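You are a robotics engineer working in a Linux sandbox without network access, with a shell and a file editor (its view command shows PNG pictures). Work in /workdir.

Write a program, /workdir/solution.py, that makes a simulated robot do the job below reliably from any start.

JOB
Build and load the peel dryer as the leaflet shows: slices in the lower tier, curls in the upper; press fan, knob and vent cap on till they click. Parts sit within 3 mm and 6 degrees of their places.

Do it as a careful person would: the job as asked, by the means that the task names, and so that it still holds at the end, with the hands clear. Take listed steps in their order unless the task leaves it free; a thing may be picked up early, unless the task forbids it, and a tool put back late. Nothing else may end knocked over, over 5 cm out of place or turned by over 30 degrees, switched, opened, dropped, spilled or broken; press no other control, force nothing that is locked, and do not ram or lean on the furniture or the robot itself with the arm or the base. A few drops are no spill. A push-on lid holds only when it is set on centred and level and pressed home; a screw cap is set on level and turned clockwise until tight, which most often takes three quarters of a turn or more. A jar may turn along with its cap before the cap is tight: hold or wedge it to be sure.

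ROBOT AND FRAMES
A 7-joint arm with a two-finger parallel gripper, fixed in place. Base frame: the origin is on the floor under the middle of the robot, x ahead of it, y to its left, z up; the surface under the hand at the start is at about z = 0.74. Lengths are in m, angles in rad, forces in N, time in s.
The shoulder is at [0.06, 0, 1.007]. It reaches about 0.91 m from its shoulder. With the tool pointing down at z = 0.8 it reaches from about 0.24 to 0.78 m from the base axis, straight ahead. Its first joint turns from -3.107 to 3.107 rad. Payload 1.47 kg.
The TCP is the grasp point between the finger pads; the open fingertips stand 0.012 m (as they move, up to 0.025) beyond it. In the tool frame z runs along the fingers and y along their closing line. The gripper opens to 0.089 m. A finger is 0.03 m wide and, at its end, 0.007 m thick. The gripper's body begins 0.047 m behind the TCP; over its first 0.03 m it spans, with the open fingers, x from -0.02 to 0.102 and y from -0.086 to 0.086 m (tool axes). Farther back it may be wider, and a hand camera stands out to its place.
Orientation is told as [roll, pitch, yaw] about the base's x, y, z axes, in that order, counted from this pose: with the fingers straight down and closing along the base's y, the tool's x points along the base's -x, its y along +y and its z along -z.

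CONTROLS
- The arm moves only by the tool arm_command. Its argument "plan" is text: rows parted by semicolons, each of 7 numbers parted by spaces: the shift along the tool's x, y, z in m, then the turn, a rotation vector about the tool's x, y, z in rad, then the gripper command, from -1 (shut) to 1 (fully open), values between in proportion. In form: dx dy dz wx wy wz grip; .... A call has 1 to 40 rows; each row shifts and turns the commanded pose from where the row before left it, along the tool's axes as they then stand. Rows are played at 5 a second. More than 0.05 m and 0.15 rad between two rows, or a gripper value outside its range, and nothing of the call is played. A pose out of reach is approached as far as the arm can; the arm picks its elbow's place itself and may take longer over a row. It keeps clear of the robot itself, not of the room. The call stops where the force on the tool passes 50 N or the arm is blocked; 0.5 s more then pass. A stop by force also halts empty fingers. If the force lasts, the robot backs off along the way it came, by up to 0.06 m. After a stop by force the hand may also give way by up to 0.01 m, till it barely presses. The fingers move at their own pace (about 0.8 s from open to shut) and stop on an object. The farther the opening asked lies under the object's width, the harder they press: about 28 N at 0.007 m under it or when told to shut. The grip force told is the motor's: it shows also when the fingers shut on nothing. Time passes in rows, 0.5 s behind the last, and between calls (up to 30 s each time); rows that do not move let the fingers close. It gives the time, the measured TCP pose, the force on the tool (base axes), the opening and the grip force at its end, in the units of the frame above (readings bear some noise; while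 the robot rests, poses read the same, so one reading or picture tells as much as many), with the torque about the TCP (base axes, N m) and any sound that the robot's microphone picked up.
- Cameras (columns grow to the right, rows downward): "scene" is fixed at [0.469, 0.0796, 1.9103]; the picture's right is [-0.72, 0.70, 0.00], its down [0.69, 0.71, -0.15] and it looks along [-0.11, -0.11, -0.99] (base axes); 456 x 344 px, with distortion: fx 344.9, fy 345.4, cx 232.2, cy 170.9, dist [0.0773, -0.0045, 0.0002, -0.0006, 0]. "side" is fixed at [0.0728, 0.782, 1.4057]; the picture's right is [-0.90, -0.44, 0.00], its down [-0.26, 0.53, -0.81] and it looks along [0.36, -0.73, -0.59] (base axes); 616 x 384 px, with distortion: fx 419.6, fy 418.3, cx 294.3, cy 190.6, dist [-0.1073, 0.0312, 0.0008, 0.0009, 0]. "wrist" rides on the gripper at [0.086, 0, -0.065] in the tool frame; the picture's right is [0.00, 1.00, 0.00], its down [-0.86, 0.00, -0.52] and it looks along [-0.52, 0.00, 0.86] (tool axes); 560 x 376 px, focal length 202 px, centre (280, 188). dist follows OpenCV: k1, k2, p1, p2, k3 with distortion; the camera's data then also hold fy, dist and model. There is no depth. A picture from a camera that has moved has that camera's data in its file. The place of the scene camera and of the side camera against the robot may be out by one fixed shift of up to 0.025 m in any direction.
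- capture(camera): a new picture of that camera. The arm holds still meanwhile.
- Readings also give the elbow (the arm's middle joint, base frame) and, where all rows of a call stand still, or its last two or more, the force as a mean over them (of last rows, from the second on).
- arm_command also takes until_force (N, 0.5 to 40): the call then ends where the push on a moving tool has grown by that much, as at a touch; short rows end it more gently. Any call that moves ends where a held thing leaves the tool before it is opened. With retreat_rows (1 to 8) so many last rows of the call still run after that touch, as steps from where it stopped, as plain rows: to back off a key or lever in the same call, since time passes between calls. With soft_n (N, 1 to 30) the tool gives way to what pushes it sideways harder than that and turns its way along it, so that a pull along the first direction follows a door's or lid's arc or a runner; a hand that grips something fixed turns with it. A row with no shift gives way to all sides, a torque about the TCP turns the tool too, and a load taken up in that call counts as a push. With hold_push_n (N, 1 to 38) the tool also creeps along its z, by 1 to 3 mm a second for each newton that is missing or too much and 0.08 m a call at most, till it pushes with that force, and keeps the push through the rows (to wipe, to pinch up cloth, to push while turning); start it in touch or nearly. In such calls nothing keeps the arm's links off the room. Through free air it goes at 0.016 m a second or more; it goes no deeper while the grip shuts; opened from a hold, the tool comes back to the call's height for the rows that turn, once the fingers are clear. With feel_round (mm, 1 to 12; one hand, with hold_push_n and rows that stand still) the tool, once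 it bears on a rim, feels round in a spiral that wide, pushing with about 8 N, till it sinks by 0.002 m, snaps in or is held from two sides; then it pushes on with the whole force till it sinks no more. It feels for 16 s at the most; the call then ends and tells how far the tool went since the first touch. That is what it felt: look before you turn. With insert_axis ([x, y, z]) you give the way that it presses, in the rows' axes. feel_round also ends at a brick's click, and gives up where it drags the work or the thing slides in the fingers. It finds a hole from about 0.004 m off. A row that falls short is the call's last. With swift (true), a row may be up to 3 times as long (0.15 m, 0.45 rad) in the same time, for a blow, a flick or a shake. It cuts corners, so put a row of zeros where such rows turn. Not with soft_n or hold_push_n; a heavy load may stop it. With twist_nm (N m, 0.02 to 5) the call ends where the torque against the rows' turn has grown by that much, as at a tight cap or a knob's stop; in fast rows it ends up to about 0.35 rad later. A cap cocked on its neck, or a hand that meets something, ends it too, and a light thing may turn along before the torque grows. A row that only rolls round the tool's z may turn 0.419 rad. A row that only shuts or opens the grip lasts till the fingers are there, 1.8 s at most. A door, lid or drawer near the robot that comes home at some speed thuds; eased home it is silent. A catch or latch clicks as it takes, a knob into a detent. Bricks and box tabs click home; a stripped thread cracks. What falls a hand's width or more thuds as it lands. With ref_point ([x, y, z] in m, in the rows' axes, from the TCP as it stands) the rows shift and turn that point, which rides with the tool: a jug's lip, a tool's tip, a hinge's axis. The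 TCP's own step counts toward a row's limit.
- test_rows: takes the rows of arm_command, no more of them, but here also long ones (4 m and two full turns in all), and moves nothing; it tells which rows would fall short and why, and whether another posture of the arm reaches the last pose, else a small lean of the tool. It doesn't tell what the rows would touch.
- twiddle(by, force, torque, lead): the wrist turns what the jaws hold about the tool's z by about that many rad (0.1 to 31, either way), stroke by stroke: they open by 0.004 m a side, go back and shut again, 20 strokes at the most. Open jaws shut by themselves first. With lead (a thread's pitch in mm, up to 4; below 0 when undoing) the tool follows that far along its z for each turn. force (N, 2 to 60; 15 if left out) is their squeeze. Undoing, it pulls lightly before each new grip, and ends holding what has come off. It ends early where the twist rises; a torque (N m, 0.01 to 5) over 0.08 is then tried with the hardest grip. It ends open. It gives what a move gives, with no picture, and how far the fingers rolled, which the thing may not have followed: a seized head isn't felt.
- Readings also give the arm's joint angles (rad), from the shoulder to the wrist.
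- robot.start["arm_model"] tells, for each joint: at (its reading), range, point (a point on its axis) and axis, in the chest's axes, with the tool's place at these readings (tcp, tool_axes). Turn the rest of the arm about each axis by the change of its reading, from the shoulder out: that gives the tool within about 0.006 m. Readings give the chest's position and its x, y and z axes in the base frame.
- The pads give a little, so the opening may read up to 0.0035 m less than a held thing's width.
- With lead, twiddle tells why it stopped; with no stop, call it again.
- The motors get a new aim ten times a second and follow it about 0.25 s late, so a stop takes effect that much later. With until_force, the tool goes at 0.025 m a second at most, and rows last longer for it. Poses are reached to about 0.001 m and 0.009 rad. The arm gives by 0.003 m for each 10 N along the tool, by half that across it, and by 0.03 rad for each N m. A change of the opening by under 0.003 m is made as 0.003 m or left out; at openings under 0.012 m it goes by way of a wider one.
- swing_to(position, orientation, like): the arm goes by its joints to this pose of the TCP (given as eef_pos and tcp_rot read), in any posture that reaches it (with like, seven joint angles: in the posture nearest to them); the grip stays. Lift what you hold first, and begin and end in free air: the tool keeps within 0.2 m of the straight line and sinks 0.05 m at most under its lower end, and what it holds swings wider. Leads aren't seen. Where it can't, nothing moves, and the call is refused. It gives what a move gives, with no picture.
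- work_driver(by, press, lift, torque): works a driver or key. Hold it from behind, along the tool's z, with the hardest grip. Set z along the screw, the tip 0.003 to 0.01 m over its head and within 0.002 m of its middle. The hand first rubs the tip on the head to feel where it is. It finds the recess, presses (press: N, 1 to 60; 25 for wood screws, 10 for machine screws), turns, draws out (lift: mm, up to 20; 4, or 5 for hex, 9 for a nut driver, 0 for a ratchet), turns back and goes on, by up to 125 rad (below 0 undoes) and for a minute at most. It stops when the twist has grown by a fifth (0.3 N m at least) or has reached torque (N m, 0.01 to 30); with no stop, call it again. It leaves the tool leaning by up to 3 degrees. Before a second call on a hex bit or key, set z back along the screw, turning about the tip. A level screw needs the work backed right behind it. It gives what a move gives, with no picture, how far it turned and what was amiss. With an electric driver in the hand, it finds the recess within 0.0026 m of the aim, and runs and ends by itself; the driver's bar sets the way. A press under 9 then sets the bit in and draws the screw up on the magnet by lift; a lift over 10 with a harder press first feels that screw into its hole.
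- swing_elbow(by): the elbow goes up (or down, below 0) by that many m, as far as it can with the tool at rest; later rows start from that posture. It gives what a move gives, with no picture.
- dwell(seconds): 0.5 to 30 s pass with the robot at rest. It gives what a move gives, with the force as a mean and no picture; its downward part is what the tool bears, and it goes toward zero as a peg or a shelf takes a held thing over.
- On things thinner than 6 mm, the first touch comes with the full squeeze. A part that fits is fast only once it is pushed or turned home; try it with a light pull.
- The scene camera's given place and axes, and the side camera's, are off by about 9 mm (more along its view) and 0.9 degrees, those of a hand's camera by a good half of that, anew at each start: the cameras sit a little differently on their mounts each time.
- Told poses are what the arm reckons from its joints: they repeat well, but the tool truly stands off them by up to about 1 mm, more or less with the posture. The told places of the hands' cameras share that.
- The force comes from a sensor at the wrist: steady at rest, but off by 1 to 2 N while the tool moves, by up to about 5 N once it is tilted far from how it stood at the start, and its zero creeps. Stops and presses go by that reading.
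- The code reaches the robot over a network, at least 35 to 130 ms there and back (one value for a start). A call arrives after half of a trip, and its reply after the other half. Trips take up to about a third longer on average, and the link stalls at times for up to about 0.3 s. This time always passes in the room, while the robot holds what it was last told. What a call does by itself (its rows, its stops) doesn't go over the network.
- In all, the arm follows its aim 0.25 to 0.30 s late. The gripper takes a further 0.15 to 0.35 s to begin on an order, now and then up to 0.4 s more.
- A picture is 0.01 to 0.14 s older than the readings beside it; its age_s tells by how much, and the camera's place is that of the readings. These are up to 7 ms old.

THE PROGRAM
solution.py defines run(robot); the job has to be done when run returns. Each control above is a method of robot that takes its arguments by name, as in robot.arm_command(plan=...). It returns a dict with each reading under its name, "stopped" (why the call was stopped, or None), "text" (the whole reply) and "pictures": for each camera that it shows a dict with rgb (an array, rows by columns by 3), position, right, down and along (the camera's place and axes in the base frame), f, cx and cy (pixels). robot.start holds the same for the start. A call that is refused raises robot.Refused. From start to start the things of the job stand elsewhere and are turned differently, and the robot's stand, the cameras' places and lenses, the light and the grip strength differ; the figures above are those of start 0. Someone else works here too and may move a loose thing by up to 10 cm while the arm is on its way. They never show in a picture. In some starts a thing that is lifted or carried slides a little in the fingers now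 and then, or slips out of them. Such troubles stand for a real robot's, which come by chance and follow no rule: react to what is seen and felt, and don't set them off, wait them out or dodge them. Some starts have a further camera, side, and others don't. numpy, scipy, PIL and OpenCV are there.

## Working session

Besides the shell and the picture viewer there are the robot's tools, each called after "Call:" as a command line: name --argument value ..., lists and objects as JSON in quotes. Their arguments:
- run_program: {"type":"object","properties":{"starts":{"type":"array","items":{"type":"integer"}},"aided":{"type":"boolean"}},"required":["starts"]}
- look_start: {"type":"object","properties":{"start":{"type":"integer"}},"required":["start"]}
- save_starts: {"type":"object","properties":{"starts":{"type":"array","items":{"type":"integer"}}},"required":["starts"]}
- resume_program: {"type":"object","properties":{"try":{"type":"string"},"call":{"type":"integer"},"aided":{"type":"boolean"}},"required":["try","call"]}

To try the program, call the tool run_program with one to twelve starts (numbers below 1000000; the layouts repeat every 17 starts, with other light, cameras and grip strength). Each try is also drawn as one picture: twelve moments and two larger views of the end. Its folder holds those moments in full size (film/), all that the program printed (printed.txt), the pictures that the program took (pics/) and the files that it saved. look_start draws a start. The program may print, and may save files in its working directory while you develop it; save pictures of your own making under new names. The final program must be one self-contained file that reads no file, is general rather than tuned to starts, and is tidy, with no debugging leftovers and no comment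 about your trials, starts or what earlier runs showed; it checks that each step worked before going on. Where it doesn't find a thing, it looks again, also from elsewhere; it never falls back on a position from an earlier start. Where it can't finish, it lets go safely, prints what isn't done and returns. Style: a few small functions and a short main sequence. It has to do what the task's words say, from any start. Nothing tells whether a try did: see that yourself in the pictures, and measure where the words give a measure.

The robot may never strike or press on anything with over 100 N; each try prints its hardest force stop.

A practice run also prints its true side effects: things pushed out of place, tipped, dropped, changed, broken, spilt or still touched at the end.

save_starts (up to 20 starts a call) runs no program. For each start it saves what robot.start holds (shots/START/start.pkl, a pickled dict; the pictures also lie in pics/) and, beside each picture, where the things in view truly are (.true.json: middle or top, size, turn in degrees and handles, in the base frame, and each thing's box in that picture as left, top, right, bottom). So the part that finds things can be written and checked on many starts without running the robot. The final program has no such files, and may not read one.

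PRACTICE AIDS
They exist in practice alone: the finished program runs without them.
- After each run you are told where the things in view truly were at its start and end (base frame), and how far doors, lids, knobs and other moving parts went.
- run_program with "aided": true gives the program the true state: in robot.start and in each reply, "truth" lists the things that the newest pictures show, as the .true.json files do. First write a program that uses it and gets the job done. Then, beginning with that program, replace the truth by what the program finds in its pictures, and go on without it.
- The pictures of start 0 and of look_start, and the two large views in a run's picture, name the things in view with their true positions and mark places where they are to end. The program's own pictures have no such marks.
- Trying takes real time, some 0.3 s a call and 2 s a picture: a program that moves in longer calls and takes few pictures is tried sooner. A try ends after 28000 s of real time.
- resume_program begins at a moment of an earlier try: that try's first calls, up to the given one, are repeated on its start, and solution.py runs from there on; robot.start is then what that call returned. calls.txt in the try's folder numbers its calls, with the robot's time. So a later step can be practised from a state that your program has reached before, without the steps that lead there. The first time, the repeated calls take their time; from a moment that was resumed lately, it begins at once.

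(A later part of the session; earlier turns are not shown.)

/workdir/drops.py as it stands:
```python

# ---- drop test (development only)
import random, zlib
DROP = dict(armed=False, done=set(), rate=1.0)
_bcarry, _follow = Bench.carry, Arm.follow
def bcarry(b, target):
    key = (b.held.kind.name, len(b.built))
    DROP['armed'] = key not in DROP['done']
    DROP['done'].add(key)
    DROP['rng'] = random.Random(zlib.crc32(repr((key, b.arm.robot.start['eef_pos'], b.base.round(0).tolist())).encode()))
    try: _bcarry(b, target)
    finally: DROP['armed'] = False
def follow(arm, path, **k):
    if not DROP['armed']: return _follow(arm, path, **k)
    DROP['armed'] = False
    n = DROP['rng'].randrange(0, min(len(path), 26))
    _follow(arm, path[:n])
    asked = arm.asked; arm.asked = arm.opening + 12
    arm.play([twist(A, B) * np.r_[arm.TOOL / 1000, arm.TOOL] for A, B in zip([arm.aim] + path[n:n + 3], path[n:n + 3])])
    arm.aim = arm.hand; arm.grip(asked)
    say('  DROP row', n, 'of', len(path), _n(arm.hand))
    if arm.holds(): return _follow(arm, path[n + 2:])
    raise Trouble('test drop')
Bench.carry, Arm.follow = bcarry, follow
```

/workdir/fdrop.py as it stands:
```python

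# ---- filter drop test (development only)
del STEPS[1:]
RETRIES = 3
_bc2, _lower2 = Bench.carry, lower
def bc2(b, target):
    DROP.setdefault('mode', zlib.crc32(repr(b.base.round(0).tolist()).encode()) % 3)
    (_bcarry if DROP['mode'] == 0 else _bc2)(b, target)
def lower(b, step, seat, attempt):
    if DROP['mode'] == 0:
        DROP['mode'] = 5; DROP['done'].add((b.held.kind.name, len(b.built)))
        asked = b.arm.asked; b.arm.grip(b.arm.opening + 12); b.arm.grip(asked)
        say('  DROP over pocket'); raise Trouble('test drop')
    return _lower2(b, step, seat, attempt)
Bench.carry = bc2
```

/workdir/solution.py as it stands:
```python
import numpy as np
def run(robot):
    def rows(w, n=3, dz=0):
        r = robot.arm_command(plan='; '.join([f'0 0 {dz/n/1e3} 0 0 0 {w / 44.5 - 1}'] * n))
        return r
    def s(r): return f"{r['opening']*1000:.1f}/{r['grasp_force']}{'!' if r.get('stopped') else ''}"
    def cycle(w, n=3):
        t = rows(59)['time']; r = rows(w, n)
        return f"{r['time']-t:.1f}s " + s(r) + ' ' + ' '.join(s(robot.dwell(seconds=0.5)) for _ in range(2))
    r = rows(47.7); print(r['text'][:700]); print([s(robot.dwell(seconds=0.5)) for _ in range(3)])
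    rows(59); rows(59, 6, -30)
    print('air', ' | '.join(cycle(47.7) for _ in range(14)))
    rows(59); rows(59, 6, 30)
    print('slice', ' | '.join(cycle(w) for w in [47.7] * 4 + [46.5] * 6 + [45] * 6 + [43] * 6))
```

```bash
cd /workdir && cat build.sh && wc -l src/*.py
```

```text
cd /workdir; cat src/[a-z]_*.py > solution.py; [ "$1" = final ] || cat debug.py >> solution.py; [ "$1" = drops ] && cat drops.py >> solution.py; [ "$1" = fdrop ] && cat drops.py fdrop.py >> solution.py; python -c "import ast;ast.parse(open('solution.py').read())"
  179 src/a_geo.py
  183 src/b_kinds.py
  199 src/c_vision.py
   32 src/d_world.py
  137 src/e_arm.py
  206 src/f_bench.py
  443 src/g_job.py
 1379 total
```

```bash
cd /workdir && cat src/a_geo.py src/b_kinds.py src/e_arm.py
```

```text
"""Builds and loads the peel dryer, guided by the hand camera and by touch.

Lengths are in mm. A pose is a 4x4 matrix. The hand's frame has z up along the fingers, y along their closing
line and the camera on its -x side; a part's frame lies at the middle of its underside.
"""
from contextlib import suppress
from copy import copy
from dataclasses import dataclass, field
from functools import cache
from itertools import combinations_with_replacement, islice, product
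from math import cos, sin

import cv2
import numpy as np
from numpy import pi, radians
from numpy.linalg import inv, norm
from scipy.ndimage import maximum_filter1d, minimum_filter1d
from scipy.optimize import least_squares
from scipy.spatial.transform import Rotation

TABLE = 740.0
SHOULDER = np.array([60.0, 0.0])


class Trouble(Exception):
    """A step did not work."""


# ---------------------------------------------------------------- geometry

def pose(x=0.0, y=0.0, z=0.0, roll=0.0, pitch=0.0, yaw=0.0):
    a, b, c, d, e, f = cos(roll), sin(roll), cos(pitch), sin(pitch), cos(yaw), sin(yaw)
    return np.array([[e * c, e * d * b - f * a, e * d * a + f * b, x], [f * c, f * d * b + e * a, f * d * a - e * b, y],
                     [-d, c * b, c * a, z], [0, 0, 0, 1]])


def numbers(T):
    """The six arguments of pose() that give T."""
    return np.r_[T[:3, 3], Rotation.from_matrix(T[:3, :3]).as_euler("xyz")]


def apply(T, points):
    return np.asarray(points, float) @ T[:3, :3].T + T[:3, 3]


def bearing(T):
    return np.arctan2(T[1, 3] - SHOULDER[1], T[0, 3] - SHOULDER[0])


def angle(A, B):
    return np.arccos(np.clip(((A[:3, :3] * B[:3, :3]).sum() - 1) / 2, -1, 1))


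def apart(A, B):
    return norm(A[:2, 3] - B[:2, 3])


def distance(A, B):
    return norm(A[:3, 3] - B[:3, 3])


def twist(A, B):
    """The shift and the rotation vector that lead from A to B, in A's axes."""
    change = inv(A) @ B
    return np.r_[change[:3, 3], Rotation.from_matrix(change[:3, :3]).as_rotvec()]


def between(A, B, pace):
    """Poses on the straight way from A to B, at most pace mm apart, without A."""
    change, poses = twist(A, B), []
    count = int(max(distance(A, B) / pace, angle(A, B) / min(0.05, pace / 80))) + 1
    for k in range(1, count + 1):
        T = pose(*change[:3] * k / count)
        T[:3, :3] = Rotation.from_rotvec(change[3:] * k / count).as_matrix()
        poses.append(A @ T)
    return poses


def leaning(T, tilts, count):
    """T tilted about its point 10 mm up, by each of the tilts in count directions."""
    return [T @ pose(z=10, roll=tilt * np.cos(a), pitch=tilt * np.sin(a)) @ pose(z=-10)
            for tilt in tilts for a in np.arange(count) * 2 * pi / count]


def levelled(T):
    return pose(*apply(T, [0, 0, 10]), yaw=numbers(T)[5]) @ pose(z=-10)


def cheapest(options, extra):
    """Of (cost, choice) pairs, the one that is cheapest with the extra cost added."""
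    best = (np.inf, None)
    for cost, choice in sorted(options, key=lambda option: option[0]):
        if cost >= best[0]:
            break
        best = min(best, (cost + extra(choice, best[0] - cost), choice), key=lambda option: option[0])
    return best


def line(a, b, count=16):
    """Points along an edge, each followed by the edge's direction."""
    a, b = np.array(a, float), np.array(b, float)
    return np.c_[np.linspace(a, b, count + 2)[1:-1], np.tile((b - a) / norm(b - a), (count, 1))]


def frame(x, y, z):
    corners = [(x, y, z), (-x, y, z), (-x, -y, z), (x, -y, z)]
    return np.vstack([line(a, b, int(np.clip(norm(np.subtract(a, b)) / 4, 7, 24)))
                      for a, b in zip(corners, corners[1:] + corners[:1])])


def circle(radius, z, count=40):
    a = np.arange(count) * 2 * pi / count
    return np.c_[radius * np.cos(a), radius * np.sin(a), z + 0 * a, -np.sin(a), np.cos(a), 0 * a]


def box(x0, x1, y0, y1, z0, z1):
    """A convex solid: eighteen rows of planes that are negative inside."""
    return np.tile(np.c_[np.vstack([np.eye(3), -np.eye(3)]), [-x1, -y1, -z1, x0, y0, z0]], (3, 1))


def drum(radius, z0, z1):
    return np.vstack([np.c_[circle(1, 0, 16)[:, :3], np.full(16, -radius)], [0, 0, 1, -z1], [0, 0, -1, z0]])


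def walls(outer, inner, z0, z1):
    return [box(inner, outer, -outer, outer, z0, z1) @ pose(yaw=k * pi / 2) for k in range(4)]


def moved(solids, T):
    return list(np.reshape(solids, (-1, 18, 4)) @ inv(T))


def nearby(solids, points, margin):
    """The solids that come within the margin of the box round the points."""
    solids, low, high = np.reshape(solids, (-1, 18, 4)), points.min(axis=0), points.max(axis=0)
    gaps = solids @ np.r_[(low + high) / 2, 1] - np.abs(solids[..., :3]) @ (high - low) / 2
    return solids[gaps.max(axis=1) < margin]


def clearance(points, solids, most=30):
    solids = nearby(solids, points, most).astype(np.float32)
    return (solids[..., :3] @ points.T.astype(np.float32) + solids[..., 3:]).max(axis=1).min(initial=most)


def hidden(points, eye, solids):
    """Which points the solids hide from the eye."""
    solids = nearby(solids, np.vstack([points, eye]), 0)
    here, there = solids[..., :3] @ points.T + solids[..., 3:] + 0.4, solids @ np.r_[eye, 1][:, None] + 0.4
    crossing = here / (here - there - 1e-9)
    return (np.where(there < here, crossing, 0).max(axis=1) < np.where(there >= here, crossing, 1).min(axis=1)).any(axis=0)


def fingertip(opening):
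    """How far the fingertips stand beyond the grasp point."""
    return np.sqrt(55 ** 2 - (opening / 2 - 9) ** 2) - 30


def hand_solids(opening):
    """What hides things from the camera: the fingers and the gripper's body."""
    low, half = -fingertip(opening), opening / 2
    finger = [box(-17, 17, half, half + 9, low - 2, 20), box(-17, 17, half, half + 16, low + 5, 45),
              box(-22, 22, half, half + 45, low + 42, 90)]
    return finger + moved(finger, pose(yaw=pi)) + [box(-48, 22, -86, 86, 47, 60)]


def shell(x0, x1, y0, y1, z0, z1, pitch):
    """Points on the faces of a box."""
    axes = [np.linspace(a, b, int((b - a) / pitch) + 2) for a, b in ((x0, x1), (y0, y1), (z0, z1))]
    points = np.array(list(product(*axes)))
    return points[((points == [x0, y0, z0]) | (points == [x1, y1, z1])).any(axis=1)]


@cache
def hand_points(opening):
    """Points on the fingers, the gripper's body and the wrist."""
    low, half = -fingertip(opening), opening / 2
    finger = np.vstack([shell(-15, 15, half, half + 7, low, low + 7, 3.5), shell(-15, 15, half, half + 13.3, low + 7, low + 38, 6),
                        shell(-19, 19, half + 8, half + 42, low + 38, 50, 12)])
    return np.vstack([finger, finger * [1, -1, 1], shell(-102, 20, -86, 86, 47, 77, 22), shell(-55, 55, -55, 55, 77, 280, 50)])
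# ---------------------------------------------------------------- the parts

def green(r, g, b):
    return g > 1.15 * np.maximum(r, b)


def blue(r, g, b):
    return (b > 1.4 * r) & (b > 1.15 * g)


def orange(r, g, b):
    return (b < 0.4 * r) & (g < 0.64 * r)


def amber(r, g, b):
    return (b < 0.6 * r) & (g > 0.62 * r) & (g < 0.88 * r) & (r > 0.6)


def yellow(r, g, b):
    return (b < 0.42 * r) & (g > 0.76 * r)


def grey(r, g, b):
    return np.minimum(np.minimum(r, g), b) > 0.7 * np.maximum(np.maximum(r, g), b)


def white(r, g, b):
    return grey(r, g, b) & (g > 0.6)


def dark(r, g, b):
    return grey(r, g, b) & (g < 0.6)


@dataclass(eq=False)
class Kind:
    """A part's looks and shape.

    rings: show only in its silhouette. fine: edges that show only from near by. outline: the level edge that is searched for.
    patch: points of its colour, of which this share must show it. period: the turn after which it looks the same, 0 if it is round.
    tilt: the least tilt that a fit can tell. upright: the part's own frame, if this is how it looks when it has fallen over.
    favour: what its edges count for against those of a plainer look.
    """
    name: str
    edges: list
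    solids: list
    colour: object
    patch: np.ndarray
    rings: list = ()
    fine: list = ()
    outline: np.ndarray = None
    period: float = 0.0
    count: int = 1
    share: float = 0.8
    tilt: float = 0.14
    upright: np.ndarray = field(default_factory=pose)
    favour: float = 1.0

    def __post_init__(self):
        self.outline = [*self.edges, *self.rings][0] if self.outline is None else self.outline
        self.edges, self.rings, self.fine = (np.vstack([np.zeros((0, 6)), *part]) for part in (self.edges, self.rings, self.fine))
        points = np.vstack([self.edges, self.rings])[:, :3]
        self.radius, self.bounds = norm(points[:, :2], axis=1).max(), np.vstack([points[::3], points[::3] * [1, 1, 0]])
        self.turns = [pose(yaw=yaw) for yaw in np.arange(0, 2 * pi - 0.01, self.period or pi / 12)]

    def fallen(self, upright, edges, patch, **more):
        """How the part looks in another attitude; the edges are given in its own frame."""
        rings, *edges = (np.c_[apply(upright, part[:, :3]), part[:, 3:] @ upright[:3, :3].T] for part in (self.rings, *edges))
        return Kind(f"fallen {self.name}", edges, moved(self.solids, upright), self.colour, patch, [rings], share=self.share, upright=upright, **more)

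    def inverted(self, height, edges, patch):
        return self.fallen(pose(z=height, roll=pi), edges, patch, favour=1.12)

    def lying(self, radius, middle, half, edges, period):
        return self.fallen(pose(-middle, 0, radius, pitch=pi / 2), edges, frame(half / 2, radius / 2, 1.8 * radius),
                           outline=frame(half, radius, radius), period=period)


BASE = Kind("base", [np.vstack([frame(70, 70, 72), frame(64, 64, 72)]), frame(58, 58, 20.6)],
            walls(70, 64, 0, 72) + walls(64, 58, 0, 48) + [box(-70, 70, -118, -70, 0, 26), box(70, 86, -29, 29, 0, 36)],
            grey, frame(67, 67, 72), period=pi / 2)
LEAFLET = Kind("leaflet", [line((0, -210, 5), (0, 210, 5), 80), line((0, -210, 5), (153, -210, 260), 40), line((0, 210, 5), (153, 210, 260), 40)],
               [np.vstack([box(0, 200, -210, 210, 0, 260)[1:], [-0.857, 0, 0.515, -2.6]])], white, line((12, -200, 5), (12, 200, 5), 40), period=pi)
FILTER = Kind("filter", [frame(4, 25, 54), *(line((x, y, 14), (x, y, 54), 6) for x in (4, -4) for y in (25, -25)),
                         *(line((-3.5, y, 0), (3.5, y, 0), 7) for y in (25, -25))],
              [box(-4, 4, -25, 25, 0, 54)], yellow, frame(1.5, 21, 54), period=pi)
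KNOB = Kind("knob", [circle(12.5, 17)], [drum(13, 0, 17)], orange, np.vstack([circle(3, 17), circle(8, 17)]),
            rings=[circle(12.5, 17), circle(13.6, 0.5)])
FAN = Kind("fan", [circle(29.2, 1.5), circle(8.9, 20.7, 20)], [drum(9, 0, 20.7), drum(28, 0, 1.5)], blue, circle(20, 2))
GUARD = Kind("guard", [frame(63, 63, 3), circle(9, 15.5, 20)], [box(-63, 63, -63, 63, 0, 3), drum(9, 3, 15.5)], dark,
             frame(60, 60, 3), fine=[circle(3.15, 2.7, 4) + [x, y, 0, 0, 0, 0] for x, y in product((-49.5, -31.5, -13.5, 13.5, 31.5, 49.5), repeat=2)],
             period=pi / 2, tilt=0.03)
TIER = Kind("tier", [np.vstack([frame(70, 70, 40), frame(64, 64, 40)]), circle(8, 30, 20), frame(70, 70, 6)],
            walls(70, 64, 6, 40) + [box(-64, 64, -64, 64, 0, 7), box(-60, 60, -1.5, 1.5, 7, 15), box(-1.5, 1.5, -60, 60, 7, 15), drum(8, 7, 30)],
            green, frame(67, 67, 40), period=pi / 2, count=2, tilt=0.03)
SLICE = Kind("slice", [circle(22.4, 8.2)], [drum(24.5, 0, 8)], amber, np.vstack([circle(8, 8), circle(16, 8)]),
             rings=[circle(24.3, 8), circle(24.3, 0)], count=4)
CURL = Kind("curl", [circle(14.6, 20.3)], [drum(20, 0, 20.3)], orange, circle(18.5, 16),
            rings=[circle(np.sqrt(20.1 ** 2 - (z - 10.3) ** 2), z) for z in np.linspace(0, 20.6, 5)], count=4, share=0.4, tilt=0.23)
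LID = Kind("lid", [frame(70, 70, 9.5), circle(16, 22), circle(12.4, 22)], [box(-70, 70, -70, 70, 0, 9.5), drum(16, 9, 22)], white,
           circle(14.2, 22), period=pi / 2, tilt=0.03)
CAP = Kind("cap", [], [drum(19, 9, 20), drum(11.5, 0, 9)], green, circle(14.5, 20), rings=[circle(19, 17.8), circle(19, 9)])
LOOSE = [FILTER, KNOB, FAN, GUARD, TIER, SLICE, CURL, LID, CAP]
SEATED = {SLICE: Kind("slice in the tier's shade", [circle(24, 8.2)], SLICE.solids, amber, SLICE.patch), CURL: CURL}
HOLDER = [box(-10, 10, -34, 34, 0, 14)]


@dataclass
class Grip:
    """How a part is gripped.

    width: across the grip. tips: height of the fingertips on the part. offsets, spins: the shifts and turns of the
    fingers that may be used. corners: further shifts for a part that is steeply tilted.
    pinch: how far under its width the fingers shut, which is little for food.
    """
    width: float
    tips: float
    offsets: tuple = (0,)
    spins: tuple = tuple(np.arange(24) * pi / 12)
    corners: tuple = ()
    pinch: float = 8.0

    def __post_init__(self):
        self.soft = self.pinch < 4


GRIPS = {FILTER: Grip(8, 45, spins=(pi / 2, -pi / 2), corners=(21, -21)), KNOB: Grip(27, 5), FAN: Grip(18, 12), GUARD: Grip(18, 5), TIER: Grip(16, 17.5),
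         SLICE: Grip(49, 1.5, (11, -11), pinch=1.3), CURL: Grip(39.5, 6.5, (7, -7), pinch=2), LID: Grip(32, 12), CAP: Grip(38, 11)}
FALLEN = {
    FILTER: {Kind("fallen filter", [frame(27, 25, 8), frame(27, 25, 0)], [box(-27, 27, -25, 25, 0, 8)], yellow, line((20, -18, 8), (20, 18, 8)),
                  period=2 * pi, tilt=0.06, upright=pose(-27, 0, 4, pitch=pi / 2)): Grip(50, 2, (0, 17, -17), (0, pi))},
    KNOB: {KNOB.inverted(17, [circle(13.3, 0), circle(3.2, 0)], circle(8, 17)): Grip(27, 4),
           KNOB.lying(13.3, 8.5, 8.5, [circle(12.5, 17), circle(13.3, 0)], pi): Grip(27, 4, (0, 6, -6), (0, pi))},
    FAN: {FAN.inverted(20.7, [circle(29.2, 0), circle(3.2, 0, 20)], circle(15, 20.7)): Grip(58, 10)},
    CURL: {CURL.lying(20, 10.3, 10.3, [circle(16, 20.3), circle(16, 0.3)], pi): Grip(39.5, 6, (0, 4, -4), (0, pi), pinch=2)},
    CAP: {CAP.inverted(20, [circle(19, 9), circle(11.5, 0)], circle(15.5, 11)): Grip(38, 2),
          CAP.lying(19, 13.5, 4.5, [circle(19, 9), circle(11.5, 0)], 2 * pi): Grip(38, 7, (0, 6, -6), (0, pi))}}
GRIPS.update(pair for forms in FALLEN.values() for pair in forms.items())


@dataclass
class Step:
    """Where a part goes.

    seats: places in the base's frame. entry: how far above its seat the part first meets the dryer.
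    fall: how far above its seat it is let go. way: the stages by which it is rocked into its opening.
    top: where it is pressed home. clicks: whether it clicks then.
    """
    kind: Kind
    seats: list
    entry: float
    fall: float = 0.0
    way: list = ()
    top: tuple = ()
    clicks: bool = False

    def __post_init__(self):
        self.soft, self.forms = GRIPS[self.kind].soft, (self.kind, *FALLEN.get(self.kind, ()))


def quarters(z):
    return [pose(x, y, z) for x in (31, -31) for y in (31, -31)]


def rocked(x, y, stages):
    """Poses that lead a part's corner (x, y) in first, from its shift (dx, dy, dz) and the part's tilt in degrees."""
    return [pose(x + dx, y + dy, dz, -radians(roll), radians(pitch)) @ pose(-x, -y) for dx, dy, dz, roll, pitch in stages]


INTO_POCKET = rocked(4, 25, [(-2, -3, 4, 5, 9), (-2, -3, -1.8, 5, 9), (0.8, -3, -2, 5, 9), (0.8, -3, -3, 5, 0),
                             (0.3, 0, -3, 5, 0), (0.3, 0, -3, 0, 0), (0.2, 0, -4.2, 0, 0)])
INTO_FRAME = rocked(63, 63, [(-3, -3, 5, 4, 4), (-3, -3, -3, 4, 4), (1.3, 1.3, -3, 4, 4), (1.2, 1.2, -3.6, 0, 0), (-0.4, -0.4, -4.2, 0, 0)])

STEPS = [Step(FILTER, [pose(78.7, 0, 6)], 32, fall=22, way=INTO_POCKET, top=(9.6, 0, 54)),
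         Step(KNOB, [pose(38, -97, 27)], 9, top=(0, 0, 17), clicks=True),
         Step(FAN, [pose(z=24.5)], 9.5, top=(0, 0, 21), clicks=True),
         Step(GUARD, [pose(z=48)], 24, way=INTO_FRAME),
         Step(TIER, [pose(z=66)], 6, way=INTO_FRAME),
         Step(SLICE, quarters(73), 9, fall=8),
         Step(TIER, [pose(z=100)], 6, way=INTO_FRAME),
         Step(CURL, quarters(107), 8, fall=3),
         Step(LID, [pose(z=134)], 6, way=INTO_FRAME),
         Step(CAP, [pose(z=148)], 8, top=(0, 0, 20), clicks=True)]


# ---------------------------------------------------------------- moving

class Arm:
    """The robot's controls in terms of hand poses, with a model of its joints."""
    TOOL = np.array([-1.0, 1.0, -1.0])

    def __init__(self, robot):
        self.robot, self.asked, self.sounds = robot, 89.0, ""
        self.model = {name: np.array(value, float) for name, value in robot.start["arm_model"].items()}
        self.read(robot.start)
        self.aim = self.hand

    def read(self, reply):
        self.hand = pose(*np.multiply(reply["eef_pos"], 1000), *reply["tcp_rot"])
        self.opening, self.squeeze = reply["opening"] * 1000, reply["grasp_force"]
        self.joints, self.force, self.stopped = np.array(reply["joint angles"]), np.array(reply["force"]), reply.get("stopped") or ""
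        self.sounds += str(reply.get("heard") or "")

    def forward(self, joints):
        """The hand's pose at these joint angles, and its Jacobian."""
        R, shift, axes, points = np.eye(3), np.array(self.robot.start["chest position"]), [], []
        for axis, point, turn in zip(self.model["axis"], self.model["point"], joints - self.model["at"]):
            axes.append(R @ axis)
            points.append(R @ point + shift)
            R = R @ cv2.Rodrigues(axis * turn)[0]
            shift = points[-1] - R @ point
        T, tcp = np.eye(4), R @ self.model["tcp"] + shift
        T[:3, :3], T[:3, 3] = R @ self.model["tool_axes"].T * self.TOOL, tcp * 1000
        return T, np.c_[np.cross(axes, tcp - points), axes].T

    def joints_for(self, T):
        """Joint angles that reach T with the elbow up and the wrist bent, well within their ranges; None if there are none."""
        joints = np.array([bearing(T), 0.3, 0, 2.0, 0, 0.9, (bearing(T) - np.arctan2(-T[0, 1], T[1, 1])) % (2 * pi) - pi])
        for _ in range(15):
            at, J = self.forward(joints)
            miss = np.r_[(T - at)[:3, 3] / 1000, cv2.Rodrigues(T[:3, :3] @ at[:3, :3].T)[0][:, 0]]
            if np.abs(miss).max() < 1e-4:
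                low, high = self.model["range"].T + [[0.2], [-0.2]]
                low[[1, 3, 5]] = -0.6, 0.68, 0.25 if joints[1] < 0.6 else 0.1
                return joints if ((joints > low) & (joints < high)).all() else None
            J[:, 2] = 0
            step = np.linalg.solve(J.T @ J + 1e-4 * np.eye(7), J.T @ miss)
            joints = joints + step * min(1, 0.5 / np.abs(step).max())
        return None

    def reaches(self, *poses):
        return all(self.joints_for(T) is not None for T in poses)

    def within_reach(self, poses):
        """A list with the first of the poses that can be reached, if there is one."""
        return list(islice(filter(self.reaches, poses), 1))

    def strayed(self):
        """Whether the arm has worked itself into a posture far from the one that joints_for() gives."""
        usual = self.joints_for(self.hand)
        return usual is None or np.abs(usual - self.joints).max() > 1

    def holds(self):
        return self.squeeze > 0.5 and self.opening > 3

    def rest(self):
        """Lets the arm and the fingers come to a stand, and reads them."""
        for _ in range(4):
            before = self.opening
            self.read(self.robot.dwell(seconds=0.5))
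            if abs(self.opening - before) < 1:
                break

    def keeps(self):
        """Whether the fingers have the part, after closing by their smallest step if they barely press."""
        self.rest()
        if not self.holds():
            self.grip(self.asked - 3.1)
            self.rest()
        return self.holds()

    def slid(self):
        """Whether the last call ended because the held part stirred in the fingers, though they still have it."""
        stirred = "left the tool" in self.stopped
        if stirred and not self.keeps():
            raise Trouble("the part slipped out of the fingers")
        return stirred

    def arc(self, start, end, pace):
        """The poses that the hand passes on its way by the joints, about pace mm apart."""
        a, b = self.joints if start is self.hand else self.joints_for(start), self.joints_for(end)
        return [self.forward(joints)[0] for joints in np.linspace(a, b, int(max(distance(start, end), 220 * np.abs(b - a).max()) / pace) + 3)]

    def swing(self, T):
        try:
            self.read(self.robot.swing_to(position=(T[:3, 3] / 1000).tolist(), orientation=numbers(T)[3:].tolist(),
                                          like=self.joints_for(T).tolist()))
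            self.aim = self.hand if self.stopped else T
        except self.robot.Refused:
            self.follow(self.arc(self.hand, T, 20)[1:])
        if self.slid():
            self.move(T)
        if self.stopped:
            raise Trouble(f"the arm was stopped: {self.stopped}")

    def play(self, rows, **options):
        grip = self.asked / 44.5 - 1
        self.read(self.robot.arm_command(plan="; ".join(" ".join(f"{x:.6f}" for x in (*row, grip)) for row in rows), **options))
        if self.stopped:
            self.aim = self.hand

    def follow(self, path, **options):
        """Goes through the poses, one a row. Returns whether it got to the last unhindered."""
        while path:
            part = path[:40]
            self.play([twist(A, B) * np.r_[self.TOOL / 1000, self.TOOL] for A, B in zip([self.aim] + part, part)], **options)
            if self.slid():
                part = part[:1 + np.argmin([distance(T, self.hand) + 100 * angle(T, self.hand) for T in part])]
            elif self.stopped:
                return False
            else:
                self.aim = part[-1]
            path = path[len(part):]
        return True

    def move(self, T, pace=12, **options):
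        """Goes straight to T, pace mm a row. Returns whether it got there unhindered."""
        rest, arrived = self.force, self.follow(between(self.aim, T, pace), **options)
        if norm(self.force - rest) < 2.5 and norm(rest) < 6:
            self.aim = pose(*0.25 * (self.hand - self.aim)[:3, 3]) @ self.aim
        return arrived

    def grip(self, opening):
        self.asked = float(np.clip(opening, 0, 89))
        self.play(np.zeros((3, 6)))

    def feel_round(self):
        """Pushes down lightly and circles until the held part sinks."""
        self.play(np.zeros((3, 6)), hold_push_n=9, feel_round=4, insert_axis=(self.hand[2, :3] * -self.TOOL).tolist())
        self.aim = self.hand
```

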